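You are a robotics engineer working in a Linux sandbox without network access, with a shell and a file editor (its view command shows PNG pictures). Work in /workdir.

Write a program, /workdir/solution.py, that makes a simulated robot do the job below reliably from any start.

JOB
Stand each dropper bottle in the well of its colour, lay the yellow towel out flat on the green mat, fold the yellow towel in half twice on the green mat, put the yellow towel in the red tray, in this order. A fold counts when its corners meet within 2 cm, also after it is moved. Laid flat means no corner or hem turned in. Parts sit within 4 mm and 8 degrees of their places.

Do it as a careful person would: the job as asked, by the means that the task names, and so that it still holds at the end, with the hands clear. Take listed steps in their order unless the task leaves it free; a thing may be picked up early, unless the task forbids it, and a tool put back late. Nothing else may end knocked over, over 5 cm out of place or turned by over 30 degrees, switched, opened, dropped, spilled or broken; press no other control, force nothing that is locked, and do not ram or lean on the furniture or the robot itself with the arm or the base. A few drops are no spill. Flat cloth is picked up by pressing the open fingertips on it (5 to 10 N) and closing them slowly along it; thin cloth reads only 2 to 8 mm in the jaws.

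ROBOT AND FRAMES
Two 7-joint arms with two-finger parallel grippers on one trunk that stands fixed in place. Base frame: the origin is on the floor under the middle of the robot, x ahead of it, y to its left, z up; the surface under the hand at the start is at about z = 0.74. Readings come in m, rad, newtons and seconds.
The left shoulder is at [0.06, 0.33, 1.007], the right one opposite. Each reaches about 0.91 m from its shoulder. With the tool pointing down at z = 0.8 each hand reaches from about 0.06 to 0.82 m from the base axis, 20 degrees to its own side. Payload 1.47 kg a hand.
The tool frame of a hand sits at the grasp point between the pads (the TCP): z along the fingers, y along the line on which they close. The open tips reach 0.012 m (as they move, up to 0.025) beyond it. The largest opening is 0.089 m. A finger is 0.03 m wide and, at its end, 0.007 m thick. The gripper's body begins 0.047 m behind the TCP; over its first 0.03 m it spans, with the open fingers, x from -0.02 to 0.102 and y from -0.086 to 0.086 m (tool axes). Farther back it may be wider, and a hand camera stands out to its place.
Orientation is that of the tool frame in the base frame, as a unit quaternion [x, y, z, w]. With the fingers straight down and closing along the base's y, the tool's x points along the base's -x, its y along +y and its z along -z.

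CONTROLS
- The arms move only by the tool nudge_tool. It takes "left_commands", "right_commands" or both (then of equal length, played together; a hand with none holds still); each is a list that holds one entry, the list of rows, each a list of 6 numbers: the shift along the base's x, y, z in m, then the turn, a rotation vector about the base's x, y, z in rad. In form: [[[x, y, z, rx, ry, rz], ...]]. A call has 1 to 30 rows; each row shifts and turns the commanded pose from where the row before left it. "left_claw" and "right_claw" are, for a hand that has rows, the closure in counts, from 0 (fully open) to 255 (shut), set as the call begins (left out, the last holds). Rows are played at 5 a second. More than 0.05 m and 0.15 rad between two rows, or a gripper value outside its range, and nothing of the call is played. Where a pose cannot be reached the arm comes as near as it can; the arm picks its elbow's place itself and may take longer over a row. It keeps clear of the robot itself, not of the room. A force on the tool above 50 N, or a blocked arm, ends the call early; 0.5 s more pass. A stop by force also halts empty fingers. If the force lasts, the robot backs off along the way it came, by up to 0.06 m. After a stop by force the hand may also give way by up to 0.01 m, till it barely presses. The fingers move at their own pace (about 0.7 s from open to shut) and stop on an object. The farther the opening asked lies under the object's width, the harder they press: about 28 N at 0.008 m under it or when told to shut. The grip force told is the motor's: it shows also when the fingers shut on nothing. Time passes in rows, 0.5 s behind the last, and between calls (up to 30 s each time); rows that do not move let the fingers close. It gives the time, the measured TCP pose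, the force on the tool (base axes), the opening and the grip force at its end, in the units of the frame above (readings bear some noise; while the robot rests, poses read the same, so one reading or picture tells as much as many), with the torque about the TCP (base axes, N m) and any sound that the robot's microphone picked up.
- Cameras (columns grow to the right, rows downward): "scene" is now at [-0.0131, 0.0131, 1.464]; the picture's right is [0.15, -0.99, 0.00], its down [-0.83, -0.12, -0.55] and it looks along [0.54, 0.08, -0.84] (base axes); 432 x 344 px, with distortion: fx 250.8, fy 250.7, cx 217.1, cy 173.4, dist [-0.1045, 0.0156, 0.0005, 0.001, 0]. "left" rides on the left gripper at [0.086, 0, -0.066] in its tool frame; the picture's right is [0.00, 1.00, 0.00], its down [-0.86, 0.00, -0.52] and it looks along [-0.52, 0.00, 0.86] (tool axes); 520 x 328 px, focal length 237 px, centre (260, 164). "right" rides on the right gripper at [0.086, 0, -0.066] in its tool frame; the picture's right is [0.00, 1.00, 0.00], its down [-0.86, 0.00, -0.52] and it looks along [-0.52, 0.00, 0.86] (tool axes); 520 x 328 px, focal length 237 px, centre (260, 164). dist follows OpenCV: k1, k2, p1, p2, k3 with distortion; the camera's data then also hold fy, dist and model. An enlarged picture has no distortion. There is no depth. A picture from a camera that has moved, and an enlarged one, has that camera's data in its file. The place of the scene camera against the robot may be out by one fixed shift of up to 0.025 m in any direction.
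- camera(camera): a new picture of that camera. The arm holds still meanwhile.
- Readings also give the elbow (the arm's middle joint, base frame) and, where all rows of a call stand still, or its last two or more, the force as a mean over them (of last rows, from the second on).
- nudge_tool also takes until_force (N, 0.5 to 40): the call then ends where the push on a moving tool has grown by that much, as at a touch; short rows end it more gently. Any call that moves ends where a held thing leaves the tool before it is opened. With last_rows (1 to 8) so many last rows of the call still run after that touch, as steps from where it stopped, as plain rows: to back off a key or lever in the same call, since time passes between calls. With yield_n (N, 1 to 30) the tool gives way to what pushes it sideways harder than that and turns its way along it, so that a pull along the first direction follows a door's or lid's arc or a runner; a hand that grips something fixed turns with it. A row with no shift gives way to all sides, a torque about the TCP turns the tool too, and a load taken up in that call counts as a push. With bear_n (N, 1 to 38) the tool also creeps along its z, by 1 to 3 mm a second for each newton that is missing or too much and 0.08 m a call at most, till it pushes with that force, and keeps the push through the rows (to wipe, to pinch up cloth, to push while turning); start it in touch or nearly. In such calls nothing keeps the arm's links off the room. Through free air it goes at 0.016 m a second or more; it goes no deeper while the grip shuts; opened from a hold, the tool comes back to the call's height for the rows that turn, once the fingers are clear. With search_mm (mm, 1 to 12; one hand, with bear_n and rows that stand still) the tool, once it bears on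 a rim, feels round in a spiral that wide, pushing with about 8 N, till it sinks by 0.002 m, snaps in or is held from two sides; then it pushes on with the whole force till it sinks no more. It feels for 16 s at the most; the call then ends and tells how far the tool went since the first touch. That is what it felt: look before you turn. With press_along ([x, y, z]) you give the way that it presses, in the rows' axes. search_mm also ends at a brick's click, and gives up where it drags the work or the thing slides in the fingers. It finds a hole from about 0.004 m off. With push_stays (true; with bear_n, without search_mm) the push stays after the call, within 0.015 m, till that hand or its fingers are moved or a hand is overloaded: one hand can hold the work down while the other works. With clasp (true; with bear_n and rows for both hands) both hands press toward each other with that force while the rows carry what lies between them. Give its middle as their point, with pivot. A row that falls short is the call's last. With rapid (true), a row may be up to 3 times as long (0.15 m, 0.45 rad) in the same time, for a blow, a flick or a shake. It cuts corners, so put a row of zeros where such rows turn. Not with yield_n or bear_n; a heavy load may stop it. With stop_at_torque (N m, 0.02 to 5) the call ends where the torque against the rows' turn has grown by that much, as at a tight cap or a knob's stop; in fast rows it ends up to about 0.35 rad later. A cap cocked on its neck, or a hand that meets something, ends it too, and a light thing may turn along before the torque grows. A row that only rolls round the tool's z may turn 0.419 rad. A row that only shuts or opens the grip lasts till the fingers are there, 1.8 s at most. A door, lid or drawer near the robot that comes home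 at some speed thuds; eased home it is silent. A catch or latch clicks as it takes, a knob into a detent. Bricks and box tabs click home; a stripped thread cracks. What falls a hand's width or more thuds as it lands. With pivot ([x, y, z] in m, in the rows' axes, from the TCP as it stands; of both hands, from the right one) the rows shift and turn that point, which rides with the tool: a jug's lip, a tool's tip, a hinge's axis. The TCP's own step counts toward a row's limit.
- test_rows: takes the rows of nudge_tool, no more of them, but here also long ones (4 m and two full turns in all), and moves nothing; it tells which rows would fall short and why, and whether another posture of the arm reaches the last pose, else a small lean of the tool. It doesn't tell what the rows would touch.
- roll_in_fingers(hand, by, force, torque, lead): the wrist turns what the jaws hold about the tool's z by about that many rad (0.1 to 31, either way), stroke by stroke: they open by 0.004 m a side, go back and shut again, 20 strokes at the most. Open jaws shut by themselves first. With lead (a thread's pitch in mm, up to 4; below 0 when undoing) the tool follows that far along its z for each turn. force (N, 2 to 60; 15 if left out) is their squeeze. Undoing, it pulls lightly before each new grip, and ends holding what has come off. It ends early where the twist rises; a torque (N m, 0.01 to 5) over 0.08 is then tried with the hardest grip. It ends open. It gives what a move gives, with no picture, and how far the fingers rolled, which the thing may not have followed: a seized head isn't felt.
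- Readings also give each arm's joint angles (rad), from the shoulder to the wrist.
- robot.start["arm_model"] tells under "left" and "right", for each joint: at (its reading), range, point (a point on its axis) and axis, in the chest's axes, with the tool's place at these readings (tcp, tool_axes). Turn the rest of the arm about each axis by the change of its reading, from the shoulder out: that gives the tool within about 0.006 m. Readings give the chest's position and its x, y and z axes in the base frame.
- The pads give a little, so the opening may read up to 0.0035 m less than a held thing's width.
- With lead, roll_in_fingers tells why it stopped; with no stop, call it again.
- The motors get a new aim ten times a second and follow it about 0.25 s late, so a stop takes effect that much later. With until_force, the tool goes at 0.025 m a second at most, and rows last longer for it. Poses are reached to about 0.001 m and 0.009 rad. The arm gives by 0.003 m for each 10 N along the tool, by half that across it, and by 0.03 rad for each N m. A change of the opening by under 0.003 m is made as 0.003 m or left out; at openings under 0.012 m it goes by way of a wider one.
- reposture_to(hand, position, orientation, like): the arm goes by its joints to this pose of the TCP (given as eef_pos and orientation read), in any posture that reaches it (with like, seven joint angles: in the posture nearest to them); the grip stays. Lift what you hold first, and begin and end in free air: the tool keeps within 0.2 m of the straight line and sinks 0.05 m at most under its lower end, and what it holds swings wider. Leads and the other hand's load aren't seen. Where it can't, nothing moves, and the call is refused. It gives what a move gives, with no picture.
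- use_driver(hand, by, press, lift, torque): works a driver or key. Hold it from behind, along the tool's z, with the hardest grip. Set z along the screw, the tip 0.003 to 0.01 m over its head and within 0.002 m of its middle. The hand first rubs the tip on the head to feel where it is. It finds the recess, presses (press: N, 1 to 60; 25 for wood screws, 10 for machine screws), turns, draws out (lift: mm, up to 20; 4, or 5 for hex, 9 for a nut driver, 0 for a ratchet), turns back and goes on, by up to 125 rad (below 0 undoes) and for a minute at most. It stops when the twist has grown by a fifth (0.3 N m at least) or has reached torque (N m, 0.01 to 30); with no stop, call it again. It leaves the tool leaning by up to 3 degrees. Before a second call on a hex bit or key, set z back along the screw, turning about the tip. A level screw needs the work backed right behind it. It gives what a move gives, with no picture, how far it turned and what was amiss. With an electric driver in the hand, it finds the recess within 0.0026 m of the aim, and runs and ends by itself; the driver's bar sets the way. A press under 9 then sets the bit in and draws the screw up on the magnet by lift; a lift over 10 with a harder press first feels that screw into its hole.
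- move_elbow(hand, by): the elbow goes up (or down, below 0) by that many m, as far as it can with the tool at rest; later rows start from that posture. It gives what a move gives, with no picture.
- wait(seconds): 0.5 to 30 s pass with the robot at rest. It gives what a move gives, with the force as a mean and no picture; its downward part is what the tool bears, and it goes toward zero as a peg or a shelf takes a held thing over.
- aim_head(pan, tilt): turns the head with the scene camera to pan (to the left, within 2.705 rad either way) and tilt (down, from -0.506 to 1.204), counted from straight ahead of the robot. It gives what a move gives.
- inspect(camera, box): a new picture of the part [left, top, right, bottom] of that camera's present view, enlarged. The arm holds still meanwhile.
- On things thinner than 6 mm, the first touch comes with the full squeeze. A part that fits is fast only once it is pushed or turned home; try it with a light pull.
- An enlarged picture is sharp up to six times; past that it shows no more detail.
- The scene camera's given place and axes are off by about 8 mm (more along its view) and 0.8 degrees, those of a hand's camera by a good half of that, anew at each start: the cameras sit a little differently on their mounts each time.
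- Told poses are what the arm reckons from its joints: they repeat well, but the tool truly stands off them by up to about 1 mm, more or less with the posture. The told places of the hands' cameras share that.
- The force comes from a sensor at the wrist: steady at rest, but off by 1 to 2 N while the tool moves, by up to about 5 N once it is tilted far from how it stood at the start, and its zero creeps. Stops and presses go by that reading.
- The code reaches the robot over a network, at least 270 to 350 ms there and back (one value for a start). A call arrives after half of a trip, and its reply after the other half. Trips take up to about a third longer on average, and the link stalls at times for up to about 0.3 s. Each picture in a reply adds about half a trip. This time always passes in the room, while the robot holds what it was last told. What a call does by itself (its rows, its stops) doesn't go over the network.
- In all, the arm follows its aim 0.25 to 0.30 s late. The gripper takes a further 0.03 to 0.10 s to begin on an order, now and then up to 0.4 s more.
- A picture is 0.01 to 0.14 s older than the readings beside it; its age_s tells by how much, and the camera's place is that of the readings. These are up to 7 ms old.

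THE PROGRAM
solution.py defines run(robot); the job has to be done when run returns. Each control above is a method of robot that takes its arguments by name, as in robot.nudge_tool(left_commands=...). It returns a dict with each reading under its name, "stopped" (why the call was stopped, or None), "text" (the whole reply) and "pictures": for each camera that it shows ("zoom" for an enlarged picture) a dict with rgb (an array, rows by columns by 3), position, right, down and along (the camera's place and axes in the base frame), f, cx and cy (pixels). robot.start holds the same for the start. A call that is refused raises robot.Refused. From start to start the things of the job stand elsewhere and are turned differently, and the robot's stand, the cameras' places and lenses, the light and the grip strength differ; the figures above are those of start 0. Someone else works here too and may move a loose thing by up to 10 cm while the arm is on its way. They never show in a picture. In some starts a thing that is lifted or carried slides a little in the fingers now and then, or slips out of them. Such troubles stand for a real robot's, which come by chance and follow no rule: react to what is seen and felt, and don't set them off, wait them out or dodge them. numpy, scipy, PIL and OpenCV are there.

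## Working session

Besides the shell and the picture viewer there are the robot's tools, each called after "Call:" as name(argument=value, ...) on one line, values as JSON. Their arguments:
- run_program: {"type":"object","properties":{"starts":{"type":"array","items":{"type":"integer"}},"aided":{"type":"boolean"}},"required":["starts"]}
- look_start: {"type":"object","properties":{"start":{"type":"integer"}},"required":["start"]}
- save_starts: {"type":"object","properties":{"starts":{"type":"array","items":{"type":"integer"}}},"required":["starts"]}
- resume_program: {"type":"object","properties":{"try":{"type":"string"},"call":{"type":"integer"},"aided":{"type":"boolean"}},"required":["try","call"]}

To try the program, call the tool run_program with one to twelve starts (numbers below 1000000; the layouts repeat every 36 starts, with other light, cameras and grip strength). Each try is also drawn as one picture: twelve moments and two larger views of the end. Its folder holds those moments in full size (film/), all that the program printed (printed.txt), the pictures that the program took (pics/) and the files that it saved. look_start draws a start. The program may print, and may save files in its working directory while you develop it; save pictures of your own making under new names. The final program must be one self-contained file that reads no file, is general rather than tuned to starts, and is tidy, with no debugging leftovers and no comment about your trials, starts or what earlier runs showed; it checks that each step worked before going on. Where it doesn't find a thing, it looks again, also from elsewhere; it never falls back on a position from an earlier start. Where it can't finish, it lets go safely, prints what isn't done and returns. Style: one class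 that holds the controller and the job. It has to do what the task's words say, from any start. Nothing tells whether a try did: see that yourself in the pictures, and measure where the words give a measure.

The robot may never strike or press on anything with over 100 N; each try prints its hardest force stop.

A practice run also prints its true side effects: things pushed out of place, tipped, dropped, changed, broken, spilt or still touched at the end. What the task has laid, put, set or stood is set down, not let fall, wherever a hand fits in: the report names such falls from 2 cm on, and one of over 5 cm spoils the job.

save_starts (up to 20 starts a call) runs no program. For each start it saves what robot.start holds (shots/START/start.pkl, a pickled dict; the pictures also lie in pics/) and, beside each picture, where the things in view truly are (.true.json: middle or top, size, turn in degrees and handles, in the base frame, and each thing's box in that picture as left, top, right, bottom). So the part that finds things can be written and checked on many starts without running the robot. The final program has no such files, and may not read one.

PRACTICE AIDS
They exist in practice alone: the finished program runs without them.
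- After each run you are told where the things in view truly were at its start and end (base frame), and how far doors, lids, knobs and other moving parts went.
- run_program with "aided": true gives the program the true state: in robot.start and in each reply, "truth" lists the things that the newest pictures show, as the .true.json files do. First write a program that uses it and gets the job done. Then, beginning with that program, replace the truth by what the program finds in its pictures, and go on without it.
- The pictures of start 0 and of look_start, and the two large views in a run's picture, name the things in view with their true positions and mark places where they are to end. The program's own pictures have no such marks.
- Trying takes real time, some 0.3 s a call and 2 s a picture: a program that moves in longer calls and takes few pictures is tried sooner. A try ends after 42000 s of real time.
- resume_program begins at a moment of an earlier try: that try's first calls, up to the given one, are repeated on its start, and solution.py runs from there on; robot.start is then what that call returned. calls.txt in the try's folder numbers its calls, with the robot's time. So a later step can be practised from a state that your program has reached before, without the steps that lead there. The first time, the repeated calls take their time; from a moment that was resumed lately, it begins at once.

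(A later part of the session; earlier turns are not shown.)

```bash
cd /workdir; cat src/vision.py src/survey.py src/tail.py
```

```text
    # ----------------------------------------------------------------- vision

    def shoot(self, camera, box=None):
        """A new picture, with its camera's told frame (right, down, along, place)."""
        if box is None:
            picture = self.call('camera', camera=camera)['pictures'][camera]
        else:
            picture = self.call('inspect', camera=camera, box=[int(v) for v in box])['pictures']['zoom']
        told = np.eye(4)
        told[:3, :3] = Rotation.from_matrix(
            np.column_stack([picture[key] for key in ('right', 'down', 'along')])).as_matrix()
        told[:3, 3] = picture['position']
        return dict(picture, told=told, camera=camera, tones=self.tones(picture['rgb']))

    def eye(self, picture):
        """Where the picture's camera truly stood."""
        return picture['told'] @ self.mount.get(picture['camera'], np.eye(4))

    def project(self, picture, points):
        eye = self.eye(picture)
        local = (np.asarray(points) - eye[:3, 3]) @ eye[:3, :3]
        flat = local[..., :2] / np.maximum(local[..., 2:], 1e-3)
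        if 'dist' in picture:
            radius = np.minimum((flat ** 2).sum(-1, keepdims=True), 3.0)
            flat = flat * (1 + picture['dist'][0] * radius + picture['dist'][1] * radius ** 2)
        return flat * picture['f'] + [picture['cx'] - 0.5, picture['cy'] - 0.5]

    def cast(self, picture, pixels, height):
        """Where the rays through pixels of an undistorted picture meet a level plane."""
        eye = self.eye(picture)
        flat = (np.asarray(pixels, float) - [picture['cx'] - 0.5, picture['cy'] - 0.5]) / picture['f']
        rays = np.concatenate([flat, np.ones(flat.shape[:-1] + (1,))], -1) @ eye[:3, :3].T
        return eye[:3, 3] + rays * (height - eye[2, 3]) / rays[..., 2:]

    def sample(self, picture, points, layer='rgb'):
        """The picture's colours or tones at points in space; NaN where it does not show them."""
        image = np.asarray(picture[layer], np.float32)
        pixels = self.project(picture, points).astype(np.float32)
        grid = pixels.reshape(-1, pixels.shape[-2], 2)
        values = cv2.remap(image, grid[..., 0], grid[..., 1], cv2.INTER_LINEAR,
                           borderMode=cv2.BORDER_CONSTANT, borderValue=(np.nan,) * 4)
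        return values.reshape(pixels.shape[:-1] + image.shape[2:])

    @staticmethod
    def tones(colours):
        """Colours in a form to which light and shade matter little."""
        logs = np.log(np.maximum(np.float32(colours), 0) + 8)
        return logs - 0.65 * logs.mean(-1, keepdims=True)

    def in_sight(self, picture, points):
        """Which points a hand camera's plain picture shows clear of its rim and the open fingers."""
        u, v = np.moveaxis(self.project(picture, points) - [picture['cx'], picture['cy']], -1, 0)
        return ((np.abs(u) < picture['cx'] - 4) & (np.abs(v) < picture['cy'] - 4)
                & ((v < 0.18 * picture['f']) | (np.abs(u) < 0.3 * picture['f'])))

    @staticmethod
    def grid(centre, half, cell, height):
        """Points of a level raster: rows run along x, columns along y."""
        half = np.broadcast_to(half, 2)
        x, y = (centre[k] + np.arange(-half[k], half[k], cell) for k in (0, 1))
        return np.stack([*np.meshgrid(x, y, indexing='ij'), np.full((len(x), len(y)), height)], -1)

    def vantage(self, target, distance, yaw, tilt):
        """The tool pose whose camera has the target in the clear part of its view."""
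        pose = self.frame(target, yaw, tilt)
        sight = np.array([-np.sin(SIGHT), 0, np.cos(SIGHT)])
        return self.moved(pose, -pose[:3, :3] @ (CAMERA_AT + distance * sight))

    def look_at(self, hand, target, distance, yaws=(0.0,), tilts=(SIGHT,)):
        """Aims a hand's camera, preferring the yaws and tilts named first."""
        choices = list(product(enumerate(yaws), enumerate(tilts)))
        poses = [self.vantage(target, distance, yaw, tilt) for (_, yaw), (_, tilt) in choices]
        return self.travel(hand, poses, [0.4 * (i + j) for (i, _), (j, _) in choices], opening=JAW_SPAN)

    def enlarge(self, hand, points):
        """An enlarged picture of the part of a hand camera's view that holds the points."""
        lens = self.lens[hand]
        told = self.pose(hand) @ lens['told']
        pixels = self.project(dict(lens, told=told), points).reshape(-1, 2)
        size = np.array(lens['rgb'].shape[1::-1])
        half = size * np.clip((np.ptp(pixels, axis=0) / size).max() / 2, 1 / 12, 1 / 2)
        middle = np.clip((pixels.min(0) + pixels.max(0)) / 2, half, size - half)
        return self.shoot(hand, [*(middle - half), *(middle + half)])

    def read_lens(self, hand):
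        """A hand camera's data, with its told frame in the tool's."""
        picture = self.shoot(hand)
        return dict(picture, told=np.linalg.inv(self.pose(hand)) @ picture['told'])

    # ----------------------------------------------------------------- survey

    @staticmethod
    def ratio(colours, a, b):
        """How much one colour channel outweighs another, from -1 to 1."""
        return (colours[..., a] - colours[..., b]) / (colours[..., a] + colours[..., b] + 6)

    @staticmethod
    def largest(mask):
        """The largest patch of a mask, its holes filled."""
        labels, count = ndimage.label(mask)
        if not count:
            return mask
        return ndimage.binary_fill_holes(labels == 1 + np.argmax(np.bincount(labels.ravel())[1:]))

    @staticmethod
    def rectangle(points):
        """Centre, sides and yaw (within 45 degrees) of the least rectangle around points."""
        centre, sides, angle = cv2.minAreaRect(np.float32(points[:, :2] * 1000))
        quarters = round(angle / 90)
        sides = sides[::-1] if quarters % 2 else sides
        return np.array(centre) / 1000, np.array(sides) / 1000, np.radians(angle - 90 * quarters)

    def spot_mat(self, picture):
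        """Finds the mat roughly."""
        points = self.grid([0.6, 0.1], [0.55, 0.7], 0.004, self.mat_z)
        colours = self.sample(picture, points)
        green = (self.ratio(colours, GREEN, RED) > 0.12) & (self.ratio(colours, GREEN, BLUE) > -0.02)
        green = self.largest(ndimage.binary_opening(ndimage.binary_closing(green), iterations=3))
        if green.sum() * 0.004 ** 2 < 0.04:
            return False
        self.mat, self.mat_size, self.mat_yaw = self.rectangle(points[green])
        return True

    def mat_edges(self, picture, reach):
        """Pixels on the mat's four edges, and for each the number of its edge."""
        found, sides = [], []
        across = np.arange(-reach - 0.006, reach + 0.006, 0.0005)
        for side in range(4):
            out = self.towards(self.mat_yaw + side * np.pi / 2)
            along = np.linspace(-0.47, 0.47, 30)[:, None] * self.mat_size[1 - side % 2] * [-out[1], out[0]]
            places = (self.mat + along)[:, None] + (self.mat_size[side % 2] / 2 + across)[:, None] * out
            points = np.concatenate([places, np.full(places.shape[:2] + (1,), self.mat_z)], -1)
            for line, colours in zip(points, self.sample(picture, points)):
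                green = np.nan_to_num(self.ratio(colours, GREEN, RED))
                k = 12 + np.argmax(np.convolve(green, np.repeat([-1, 1], 12), 'valid')[:-1])
                inner, outer = colours[k - 12:k - 6].mean(0), colours[k + 6:k + 12].mean(0)
                if (self.ratio(inner, GREEN, RED) > 0.1 and outer[RED] > 1.5 * inner[RED]
                        and -0.25 < self.ratio(outer, GREEN, RED) < -0.02):
                    share = (outer[RED] - colours[k - 6:k + 6, RED]) / (outer[RED] - inner[RED])
                    offset = np.clip(share, 0, 1).sum() - 6.5
                    found.append(self.project(picture, line[k] + offset * (line[1] - line[0])))
                    sides.append(side)
        return np.reshape(found, (-1, 2)), np.array(sides, int)

    def calibrate(self, pictures):
        """Fits the mat and how the hand cameras truly sit to the mat's edges in all pictures."""
        def adopt(values):
            self.mat, self.mat_size, self.mat_yaw, self.mat_z = values[:2], values[2:4], values[4], values[5]
            for hand, error in zip(HANDS, values[6:].reshape(2, 6)):
                self.mount[hand] = self.moved(np.eye(4), error[:3], error[3:])

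        def misfit(values):
            adopt(values)
            errors = [values[6:] / np.tile(np.repeat([0.005, 0.008], 3), 2), (values[:6] - guess) / 0.05]
            for picture, (pixels, sides) in zip(pictures, edges):
                points = self.cast(picture, pixels, self.mat_z)
                out = self.towards(self.mat_yaw + sides * np.pi / 2).T
                errors.append((((points[:, :2] - self.mat) * out).sum(1) - self.mat_size[sides % 2] / 2) / 0.002)
            return np.concatenate(errors)

        guess = np.r_[self.mat, self.mat_size, self.mat_yaw, self.mat_z]
        values = np.r_[guess, np.zeros(12)]
        for reach in (0.06, 0.02, 0.004):
            edges = [self.mat_edges(picture, reach) for picture in pictures]
            fit = least_squares(misfit, values, loss='soft_l1', f_scale=0.5, x_scale=0.01)
            values = fit.x
            adopt(values)
        self.table_z = self.mat_z - 0.002
        return np.median(np.abs(fit.fun[18:])) * 0.002 if len(fit.fun) > 60 else np.inf

    def table_edge(self, pictures, way):
        """How far from the mat's middle the table ends in a direction; None if no end shows."""
        runs = np.arange(self.mat_size.max() / 2 + 0.004, 0.62, 0.002)
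        places = self.mat + runs[:, None, None] * way + np.linspace(-0.15, 0.15, 31)[:, None] * [-way[1], way[0]]
        points = np.concatenate([places, np.full(places.shape[:2] + (1,), self.table_z)], -1)
        wood = np.hstack([np.where(self.in_sight(picture, points), self.ratio(self.sample(picture, points), RED, BLUE), np.nan)
                          for picture in pictures])
        wood = np.ma.median(np.ma.masked_invalid(wood), 1).filled(np.nan)
        drop = np.nan_to_num(np.convolve(wood, np.repeat([-1, 1], 6) / 6, 'valid'))
        return runs[drop.argmax() + 6] if drop.max() > 0.08 else None

    def survey(self):
        """Finds the mat, the wall and the table's front, and calibrates both hand cameras on the way."""
        self.unfold_arms()
        for pan, tilt in ((None, None), (0.1, 0.95), (-0.4, 0.9), (0.5, 0.9)):
            if pan is not None:
                self.call('aim_head', pan=pan, tilt=tilt)
            if self.spot_mat(self.shoot('scene')):
                break
        else:
            return False
        pictures = []
        for hand in ('right', 'left'):
            for (x, y), distance, yaws, tilts in (
                    ((0, 0.12), 0.42, (0,), (SIGHT, 0.55, 0.8)),
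                    ((0.08, -0.1), 0.33, (-1.4, -1.0, -0.6), (SIGHT, 0.6)),
                    ((0.08, 0.0), 0.3, (0,), (0.9, 0.7, 0.5)),
                    ((-0.08, 0.0), 0.3, (1.4, 1.0, 0.6), (SIGHT, 0.6)),
                    ((0.1, 0.18), 0.28, (0, -0.3), (SIGHT, 0.55, 0.8))):
                target = [*(self.mat + [x, y * SIDE[hand]]), self.mat_z]
                if self.look_at(hand, target, distance, np.multiply(yaws, SIDE[hand]), tilts):
                    pictures.append(self.shoot(hand))
            if hand == 'right':
                self.park(hand)
        if self.calibrate(pictures) > 0.0015:
            return False
        left, front = (self.table_edge(pictures, np.array(way)) for way in ((0, 1), (-1, 0)))
        if left:
            self.wall_y = self.mat[1] + left + 0.017
        self.front_x = self.mat[0] - (front or self.mat_size[0] / 2)
        return True

    # ---------------------------------------------------------------- the job

    def treat_towel(self):
        """Checks the towel after each go at a step, and starts over where one has spoilt it."""
        steps = ((self.flatten, self.lies_flat), (self.fold_once, self.is_halved),
                 (self.fold_again, self.is_quartered), (self.stow, self.is_stowed))
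        self.boxes['stand'] = (self.stand, self.stand_yaw, STAND_HALF, STAND_HEIGHT)
        self.clutter = 0.03
        self.park('left')
        self.find_tray()
        towel, step, goes = self.find_towel(self.mat + [-0.08, -0.27]), 0, 0
        for _ in range(45):
            if towel is None or step == len(steps):
                return
            act, check = steps[step]
            self.park('right')
            towel, goes = self.find_towel(act(towel)), goes + 1
            if towel and check(towel):
                step, goes = step + 1, 0
            elif towel and step and (goes > 2 or not steps[step - 1][1](towel)):
                step, goes, self.used = 0, 0, []
            self.done = 1 + step

    def work(self):
        """Does the job's steps in their order, and reports those that are not done."""
        try:
            if (self.survey() or self.survey()) and self.rack_bottles():
                self.done = 1
                self.treat_towel()
        except Exception as error:
            print('Stopped by', repr(error))
            if self.holds_bottle():
                self.set_bottle_down(len(WELLS) - 1)
            self.give_up(HANDS)
        for hand in HANDS:
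            self.park(hand)
        for step in STEPS[self.done:]:
            print('Not done:', step)


def run(robot):
    Job(robot).work()
```

```bash
cd /workdir; cat src/towel.py
```

```text
    # ------------------------------------------------------- seeing the towel

    def on_mat(self, points, margin=0.0):
        return (self.beyond(points, self.mat, self.mat_yaw, self.mat_size / 2) < -margin).all(-1)

    def cloth_mask(self, picture, points):
        """Which points of a raster show the towel."""
        colours = cv2.GaussianBlur(self.sample(picture, points), (3, 3), 0)
        warmth, redness, yellowness = (self.ratio(colours, *pair) for pair in ((RED, BLUE), (RED, GREEN), (GREEN, BLUE)))
        wood = ~self.on_mat(points, -0.01) & (redness > 0.02) & (redness < 0.2) & (yellowness > 0.05)
        if self.wood is None:
            self.wood = np.percentile(yellowness[wood], 35)
        yellow = (yellowness > self.wood + 0.1) & (np.abs(redness - 0.08) < 0.13)
        yellow |= self.on_mat(points, 0.003) & (warmth > self.wood + 0.05)
        if 'stand' in self.boxes:
            yellow &= (self.beyond(points, *self.boxes['stand'][:3]) > 0).any(-1)
        return self.largest(ndimage.binary_opening(ndimage.binary_closing(yellow, iterations=2), iterations=1))

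    def see_towel(self, centre):
        """Looks down on the towel and gives its shape; None if it is not there."""
        self.park('left')
        for _ in range(3):
            if not self.look_at('right', [*centre, self.mat_z], 0.45, (0, 0.3), (0.45, SIGHT, 0.6, 0.8)):
                return None
            picture = self.shoot('right')
            points = self.grid(centre, [0.3, 0.42], 0.001, self.mat_z + 0.002)
            self.wood = None
            mask = self.cloth_mask(picture, points)
            if mask.sum() < 4000:
                return None
            low, high = points[mask].min(0), points[mask].max(0)
            if self.in_sight(picture, points[mask]).all():
                picture = self.enlarge('right', list(product(*zip(low - 0.015, high + 0.015))))
                mask = self.cloth_mask(picture, points)
                break
            centre = (low + high)[:2] / 2
        return self.shape(mask, points[0, 0, :2], picture)

    def find_towel(self, centre):
        """Looks for the towel where it should be, then all over the table."""
        for place in (centre, *(self.mat + np.array([(0, 0), (-0.05, -0.35), (0.25, -0.25), (0.25, 0), (-0.05, 0.2)]))):
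            towel = self.see_towel(place)
            if towel:
                return towel
            self.park('right')
        return None

    def shape(self, mask, origin, picture):
        """Mask, outline (anticlockwise, in steps of 1 mm), area and middle of the cloth."""
        contour = max(cv2.findContours(mask.astype(np.uint8), cv2.RETR_EXTERNAL, cv2.CHAIN_APPROX_NONE)[0], key=len)
        line = ndimage.gaussian_filter1d(contour[:, 0, ::-1].astype(float), 1.5, axis=0, mode='wrap')
        if cv2.contourArea(np.float32(line), True) < 0:
            line = line[::-1]
        run = np.r_[0, np.cumsum(np.linalg.norm(np.diff(line, axis=0), axis=1))]
        line = np.column_stack([np.interp(np.arange(0, run[-1]), run, column) for column in line.T])
        return dict(mask=mask, origin=origin, outline=origin + line / 1000, area=mask.sum() / 1e6,
                    middle=origin + np.argwhere(mask).mean(0) / 1000, picture=picture)

    @staticmethod
    def covers(towel, places):
        cells = np.moveaxis((places - towel['origin']) * 1000, -1, 0)
        return ndimage.map_coordinates(towel['mask'].astype(np.float32), cells, order=1)

    @staticmethod
    def bulge(line):
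        """How far a line strays from its chord."""
        chord = line[-1] - line[0]
        return np.abs((line - line[0]) @ [chord[1], -chord[0]]).max() / (np.linalg.norm(chord) + 1e-9)

    def tips(self, towel):
        """The points of the outline that jut out, each rated for being a true corner."""
        line = towel['outline']

        def angles(span):
            ahead, behind = (np.roll(line, k, 0) - line for k in (-span, span))
            return (self.heading(behind.T) - self.heading(ahead.T)) % (2 * np.pi)

        near, far = angles(8), angles(22)
        blend = near + far
        found = []
        for k in np.flatnonzero((blend == ndimage.minimum_filter1d(blend, 41, mode='wrap')) & (far < 2.5)):
            ahead, behind = (line[(k + sign * np.arange(3, 45)) % len(line)] for sign in (1, -1))
            crooked = self.bulge(ahead) + self.bulge(behind)
            odd = (max(far[k] - 1.65, (1.5 - far[k]) / 3, 0) / 0.35) ** 2 + (max(near[k] - 1.85, 0) / 0.35) ** 2
            inward = self.heading(self.unit(ahead[22] - line[k]) + self.unit(behind[22] - line[k]))
            found.append(dict(index=k, place=line[k], inward=inward, angle=far[k],
                              rating=1 / (1 + odd + (crooked / 0.008) ** 2)))
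        return found

    def corner_indices(self, towel):
        """Where a squarish outline has its corners."""
        yaw = self.rectangle(towel['outline'])[2]
        return (towel['outline'] @ self.towards(yaw + CORNER_ANGLES)).argmax(0)

    def corners(self, towel):
        return towel['outline'][self.corner_indices(towel)]

    def measure(self, towel):
        """The sides (left one first), how far the outline strays from them, and the bluntest corner."""
        line, indices = towel['outline'], self.corner_indices(towel)
        corners = line[indices]
        stray = max(abs(cv2.pointPolygonTest(np.float32(corners), point, True)) for point in line[::4].tolist())
        ahead, behind = (self.unit(line[(indices + by) % len(line)] - corners) for by in (15, -15))
        return np.linalg.norm(np.roll(corners, -1, 0) - corners, axis=1), stray, np.arccos((ahead * behind).sum(1).min())

    def is_open(self, towel):
        """Whether the towel shows its full square, with no corner or hem turned in."""
        sides, stray, bluntest = self.measure(towel)
        return towel['area'] > 0.96 * TOWEL_SIDE ** 2 and sides.min() > 0.95 * TOWEL_SIDE and stray < 0.009 and bluntest < 2.08

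    # ----------------------------------------------------- handling the towel

    def pinch_pose(self, place, yaw, tilt, opening):
        """The tool pose whose finger tips rest on the mat either side of a place."""
        pose = self.frame([*place, self.mat_z], yaw, tilt)
        return self.moved(pose, pose[:3, :3] @ [0.015 * np.sign(tilt), 0, -self.tip_reach(opening)])

    def pinches(self, towel, tip, best_swing):
        """Tool poses that pinch the cloth close to a tip with both fingers on it, and their costs."""
        offsets, pad = np.linspace(-0.02, 0.02, 21), np.linspace(-0.015, 0.015, 11)
        options = []
        for swing in (-1, 0, 1):
            closing = tip['inward'] + swing * min(tip['angle'], 1.7) / 2
            along, across = self.towards(closing), self.towards(closing + np.pi / 2)
            places = tip['place'] + PINCH_INSET * along + offsets[:, None] * across
            cover = np.min([self.covers(towel, places[:, None] + pad[:, None] * across + side * (PINCH / 2 + 0.004) * along).mean(1)
                            for side in (-1, 1)], 0)
            best = np.argmax(np.minimum(cover, 0.9) - 8 * np.abs(offsets))
            for flip, tilt in product((1, -1), (0, -0.25, 0.25, -0.5, 0.5)):
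                options.append((self.pinch_pose(places[best], closing + flip * np.pi / 2, tilt, PINCH),
                                6 * max(0.7 - cover[best], 0) + (1.5 + 3 * (towel['area'] > 0.06)) * (swing != best_swing) + 1.5 * abs(tilt)))
        return options

    def load(self, hand, free):
        """The upward force on the finger tips, and how far off their middle it acts along the tool's y."""
        pose, force = self.pose(hand), self.force(hand) - free[hand + '_ft_force']
        torque = np.subtract(self.state[hand + '_ft_torque'], free[hand + '_ft_torque'])
        torque -= np.cross(self.tip_reach(self.width(hand)) * pose[:3, 2], force)
        return force[2], torque @ np.cross(pose[:3, 1], UP) / max(force[2], 1.0)

    def bear(self, hands, rows, force, shifts=None, **options):
        """Pushes the hands down with a force for so many rows, which share their shifts."""
        steps = {hand: np.tile(np.r_[shifts[hand] if shifts else (0, 0), 0, 0, 0, 0] / rows, (rows, 1)) for hand in hands}
        return self.play(steps, bear_n=force, press_along=DOWN, **options)

    def press(self, hands, force):
        """Presses the open finger tips down from just above, rolling the hands till both fingers bear."""
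        free, rolls = self.state, dict.fromkeys(hands, 0.0)
        self.bear(hands, 9, force)
        for _ in range(6):
            rows, ready = {hand: np.zeros((3, 6)) for hand in hands}, True
            for hand in hands:
                load, offset = self.load(hand, free)
                if load < 0.6 * force:
                    ready = False
                elif abs(offset) > 0.33 * self.width(hand):
                    grow = 1.6 if rolls[hand] * offset > 0 else 0.5
                    rolls[hand] = np.sign(offset) * min(grow * abs(rolls[hand]) or 0.02, 0.06)
                    rows[hand][0, 3:] = rolls[hand] * np.cross(self.pose(hand)[:3, 1], UP)
                    ready = False
            if ready or not self.play(rows, bear_n=force, press_along=DOWN):
                break

    def pinch(self, grips, width=PINCH):
        """Presses the open finger tips on the cloth and shuts them; True if all hands hold it."""
        for opening in (width, width + 0.014):
            if not self.move({hand: [self.moved(grip, 0.022 * UP)] for hand, grip in grips.items()},
                             speed=0.15, settle=2, opening=opening):
                return False
            self.press(grips, 10)
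            for share in (0.5, 0):
                self.bear(grips, 2, 10, opening=share * opening)
            grips = {hand: grip for hand, grip in grips.items() if self.width(hand) < 0.0015}
            if not grips:
                return True
            self.shift(grips, 0.03 * UP)
        return False

    def holds_cloth(self, hands):
        return all(self.width(hand) > 0.0008 for hand in hands)

    def work_finger(self, outs, openings, force, free=None):
        """Changes the opening under pressure while the finger away from each hand's out stays put.

        Given the readings in free air, it also rolls the hands so that both fingers keep bearing.
        """
        for opening in openings:
            rows = {}
            for hand, out in outs.items():
                pose, width = self.pose(hand), self.width(hand)
                closing = self.unit(pose[:2, 1])
                rows[hand] = np.array([[*(closing * np.sign(closing @ out) * (opening - width) / 2),
                                        self.tip_reach(opening) - self.tip_reach(width), 0, 0, 0]])
                if free and width > 0.02:
                    load, offset = self.load(hand, free)
                    rows[hand][0, 3:] = 0.03 * np.clip(offset / width, -0.5, 0.5) * np.cross(pose[:3, 1], UP)
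            self.play(rows, opening=opening, bear_n=force, press_along=DOWN)

    def let_go(self, outs, free):
        """Presses the pinched cloth down, draws the pinch out flat towards outs and lifts the fingers off."""
        self.bear(outs, 4, 6)
        self.work_finger(outs, np.linspace(0.016, 0.086, 6), 6, free)
        self.bear(outs, 4, 5, {hand: 0.02 * out for hand, out in outs.items()})
        self.leave({hand: [self.moved(self.pose(hand), 0.04 * UP)] for hand in outs})
        self.rise(outs, 0.14)

    def give_up(self, hands):
        """Lowers whatever cloth the hands still hold onto the mat, lets go of it and clears them away."""
        holding = [hand for hand in hands if 0.0008 < self.width(hand) < 0.02]
        lifted = [hand for hand in holding if self.pose(hand)[2, 3] > self.mat_z + 0.07]
        if len(lifted) == 1:
            for hand in set(hands) - set(lifted):
                self.stay([hand], 2, opening=PINCH)
                self.park(hand)
        if lifted:
            heights = {hand: self.pose(hand)[2, 3] - self.mat_z - 0.025 for hand in lifted}
            self.move({hand: [self.held_at(hand, self.pose(hand), self.mat + [0, SIDE[hand] * aside], height)
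                              for aside, height in ((0.1 * len(lifted) - 0.1, heights[hand]), (0.11, 0.015))]
                       for hand in lifted}, speed=0.15)
        self.stay(hands, 2, opening=PINCH)
        self.leave({hand: [self.moved(self.pose(hand), 0.03 * UP)] for hand in hands})
        self.rise(hands)

    def slide(self, corners, shifts):
        """Draws the towel along with shut finger tips on its two leading corners, which unrolls its rear hem."""
        inwards = self.unit(corners.mean(0) - corners)
        leading = sorted(np.argsort(inwards @ shifts.mean(0))[:2], key=lambda k: -corners[k, 1])
        aims = list(product(np.radians(np.arange(-90, 91, 30)), (0, 0.3, 0.55, 0.8)))
        for pair in (leading, leading[::-1]):
            choices, strokes = {}, {}
            for hand, k in zip(HANDS, pair):
                strokes[hand] = shifts[k] + 0.003 * self.unit(corners[k] - corners[pair].mean(0))
                poses = [self.pinch_pose(corners[k] + 0.04 * inwards[k], yaw, tilt, 0) for yaw, tilt in aims]
                choices[hand] = ([[self.moved(pose, [*(share * strokes[hand]), height])
                                   for share, height in ((0, 0.07), (0, 0.012), (1, 0), (1, 0.07))] for pose in poses],
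                                 [0.1 * abs(yaw) + tilt for yaw, tilt in aims])
            plan = self.plan(choices)
            if plan and self.enter(plan, 0):
                self.move({hand: plan[hand]['path'][1:2] for hand in HANDS}, speed=0.15, settle=1)
                self.bear(HANDS, 7, 6)
                self.bear(HANDS, int(np.linalg.norm(shifts[pair], axis=1).max() / 0.008) + 1, 6, strokes)
                self.leave({hand: [self.moved(self.pose(hand), 0.07 * UP)] for hand in HANDS}, 0.15)
                return True
        return False

    def held_at(self, hand, grip, place, height, turn=0.0):
        """The pose that takes the finger tips of a grip to a place, turned about the upright."""
        pose = self.moved(grip, turn=turn * UP, to=[*place, self.mat_z + height + 0.025])
        for _ in range(2):
            pose = self.in_reach(hand, pose)
            lowest = 0.025 * pose[:3, 2] - [0, 0, 0.015 * abs(pose[2, 0])]
            pose[:3, 3] = np.array([*place, self.mat_z + height]) - lowest
        return pose

    def trail(self, grips, ideal):
        """Lifts the towel with one of the grips and draws it out across the mat, turned as near ideally as can be."""
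        way, lane = np.array([0, -1.0]), self.mat - [0.03, 0]
        paths, costs = [], []
        for (grip, cost), turn in product(grips, {ideal, ideal / 2, 0.0}):
            paths.append([self.moved(grip, 0.09 * UP), grip, self.held_at('right', grip, grip[:2, 3], 0.2),
                          self.held_at('right', grip, lane - 0.13 * way, 0.34, turn / 2),
                          self.held_at('right', grip, lane + 0.06 * way, 0.07, turn),
                          self.held_at('right', grip, lane + 0.13 * way, 0.008, turn)])
            costs.append(cost + 0.5 * abs(turn - ideal))
        plan = self.plan({'right': (paths, costs)})
        if plan is None:
            return False
        path = plan['right']['path']
        if (self.enter(plan, PINCH) and self.pinch({'right': path[1]}) and self.move({'right': path[2:4]}, settle=2)
                and self.holds_cloth(plan)):
            self.move({'right': path[4:]})
        self.give_up(plan)
        return True

    def spread_plan(self, towel, pair):
        """Plans to lift two tips (left hand's first), stretch them and draw the towel down along x.

        The towel trails towards way, which is 1 for away from the robot, and is laid short of the mat's
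        middle. The hands land going backwards, so that the hem below them points outwards.
        """
        span = pair[0]['place'] - pair[1]['place']
        way = np.sign((towel['middle'] - pair[0]['place']) @ [span[1], -span[0]])
        narrow, wide = np.clip(np.linalg.norm(span) / 2 - 0.015, 0.075, 0.17), TOWEL_SIDE / 2 - 0.013
        shoulder = self.model['right']['point'][0]
        farthest = shoulder[0] + np.sqrt(UPRIGHT_REACH ** 2 - (self.mat[1] - wide - shoulder[1]) ** 2) - 0.087
        centre = max(self.mat[0] - 0.05, 0.39) if way > 0 else np.clip(self.mat[0] + 0.05, 0.5, farthest)
        start = min(0.23, 0.86 - centre) if way > 0 else 0.23
        choices = {}
        for hand, tip in zip(HANDS, pair):
            side = SIDE[hand]
            turn = self.wrapped(self.heading([way, -side]) - tip['inward'])
            grips, costs = zip(*self.pinches(towel, tip, way * side))
            choices[hand] = ([[self.moved(grip, 0.07 * UP), grip, self.held_at(hand, grip, grip[:2, 3], 0.1)] + [
                self.held_at(hand, grip, [centre + along * way, self.mat[1] + side * aside], height, turn)
                for along, aside, height in ((0.08, narrow, 0.29), (start, wide, 0.28), (start - 0.05, wide, 0.23),
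                                             (0.03, wide, 0.09), (-0.066, wide, 0.027), (-0.03, wide, 0.014),
                                             (-0.026, wide, 0.004), (-0.087, wide, 0.004), (-0.087, wide, 0.11))]
                              for grip in grips], costs)
        return self.plan(choices), way

    def spread(self, plan, way):
        """Carries out a spread_plan; False if the cloth got away."""
        paths = {hand: plan[hand]['path'] for hand in HANDS}
        if (self.enter(plan, PINCH) and self.pinch({hand: paths[hand][1] for hand in HANDS})
                and self.move({hand: paths[hand][2:3] for hand in HANDS}, speed=0.15) and self.holds_cloth(HANDS)
                and self.move({hand: paths[hand][3:4] for hand in HANDS}, speed=0.2, settle=2)):
            self.move({hand: [self.moved(self.pose(hand), [0, self.mat[1] + limit - self.pose(hand)[1, 3], 0])]
                       for hand, limit in zip(HANDS, (0.18, -0.18))}, speed=0.025, until_force=2.5)
            tips = {hand: (self.pose(hand) @ [0, 0, 0.02, 1])[1] for hand in HANDS}
            apart, wide = min(tips['left'] - tips['right'] - 0.005, TOWEL_SIDE), TOWEL_SIDE / 2 - 0.013
            paths = {hand: [self.moved(pose, [0, SIDE[hand] * (apart / 2 - wide), 0]) for pose in paths[hand]] for hand in HANDS}
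            if (self.holds_cloth(HANDS) and self.move({hand: paths[hand][4:6] for hand in HANDS}, speed=0.2)
                    and self.move({hand: paths[hand][6:8] for hand in HANDS}, speed=0.15)):
                free = self.state
                self.move({hand: paths[hand][8:10] for hand in HANDS}, speed=0.05)
                self.let_go(dict.fromkeys(HANDS, np.array([-way, 0])), free)
                return True
        self.give_up(HANDS)
        return False

    def pairs(self, towel):
        """Pairs of tips, the likeliest to be neighbouring corners first; those just used come late."""
        line, rated = towel['outline'], []
        for a, b in combinations(self.tips(towel), 2):
            apart = np.linalg.norm(a['place'] - b['place'])
            arcs = (line[a['index']:b['index'] + 1], np.r_[line[b['index']:], line[:a['index'] + 1]])
            crooked = min(self.bulge(arc) for arc in arcs)
            score = (0.15 + a['rating']) * (0.15 + b['rating']) * (0.5 + 0.5 / (1 + (crooked / 0.03) ** 2))
            score *= np.interp(apart, [0.07, 0.09, 0.27, 0.31, 0.33], [0, 0.5, 1, 1, 0.25])
            for places, tip in product(self.used, (a, b)):
                if np.linalg.norm(places - tip['place'], axis=1).min() < 0.06:
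                    score *= 0.6 if towel['area'] < 0.06 else 0.3
            if score > 0:
                rated.append((score, a, b))
        return sorted(rated, key=lambda entry: -entry[0])

    def fetch(self, towel):
        """Takes the towel to the mat by a place well away from its outline and from the tray's rim."""
        places = towel['origin'] + np.argwhere(towel['mask']) / 1000
        room = ndimage.distance_transform_edt(towel['mask'])[towel['mask']] / 1000
        if self.tray is not None:
            room = np.minimum(room, np.abs(self.beyond(places, *self.boxes['tray'][:3]).max(-1)) - 0.025)
            self.mind_tray(0.0)
        self.trail([(self.pinch_pose(places[room.argmax()], yaw, tilt, PINCH), tilt)
                    for yaw, tilt in product((0, -0.5, 0.5), (0, 0.3, 0.55, 0.8))], 0.0)
        self.mind_tray()

    def open_out(self, towel):
        """Spreads the towel by two of its tips, or else draws it out by one."""
        for _, a, b in self.pairs(towel)[:5]:
            plans = [(plan, way) for plan, way in (self.spread_plan(towel, pair) for pair in ((a, b), (b, a))) if plan]
            if plans:
                plan, way = min(plans, key=lambda entry: sum(option['cost'] for option in entry[0].values()))
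                if self.spread(plan, way):
                    self.trailing = way
                    self.used = [np.array([self.pose(hand)[:2, 3] + [-0.05 * way, 0.013 * SIDE[hand]] for hand in HANDS])]
                else:
                    self.used.append(np.array([a['place'], b['place']]))
                return
        self.used = []
        if not any(self.trail(self.pinches(towel, tip, 0), self.wrapped(np.pi / 2 - tip['inward']))
                   for tip in sorted(self.tips(towel), key=lambda tip: -tip['rating'])):
            self.fetch(towel)

    def slide_shifts(self, towel, corners):
        """How the corners are best slid: onto the mat's middle, on to unroll a hem, or back into reach."""
        if self.is_open(towel):
            return self.mat + TOWEL_SIDE * 0.7 * self.towards(self.mat_yaw + CORNER_ANGLES).T - corners
        way = self.trailing or (-1 if corners[:, 0].max() > UPRIGHT_REACH + 0.07 else 0)
        run = max(0.06 * way, min(self.front_x - 0.013 - corners[:, 0].min(), 0))
        return np.tile([run, 0], (4, 1)) if towel['area'] > 0.068 and abs(run) > 0.025 else None

    def flatten(self, towel):
        """One go at getting the towel flat and onto the middle of the mat."""
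        corners = self.corners(towel)
        shifts, self.trailing = self.slide_shifts(towel, corners), 0
        if shifts is not None and self.slide(corners, shifts):
            self.used = [places + shifts.mean(0) for places in self.used]
        else:
            self.open_out(towel)
        return self.mat - [0.02, 0.01]

    def lies_flat(self, towel):
        return self.is_open(towel) and self.on_mat(towel['outline'], 0.004).all()
```

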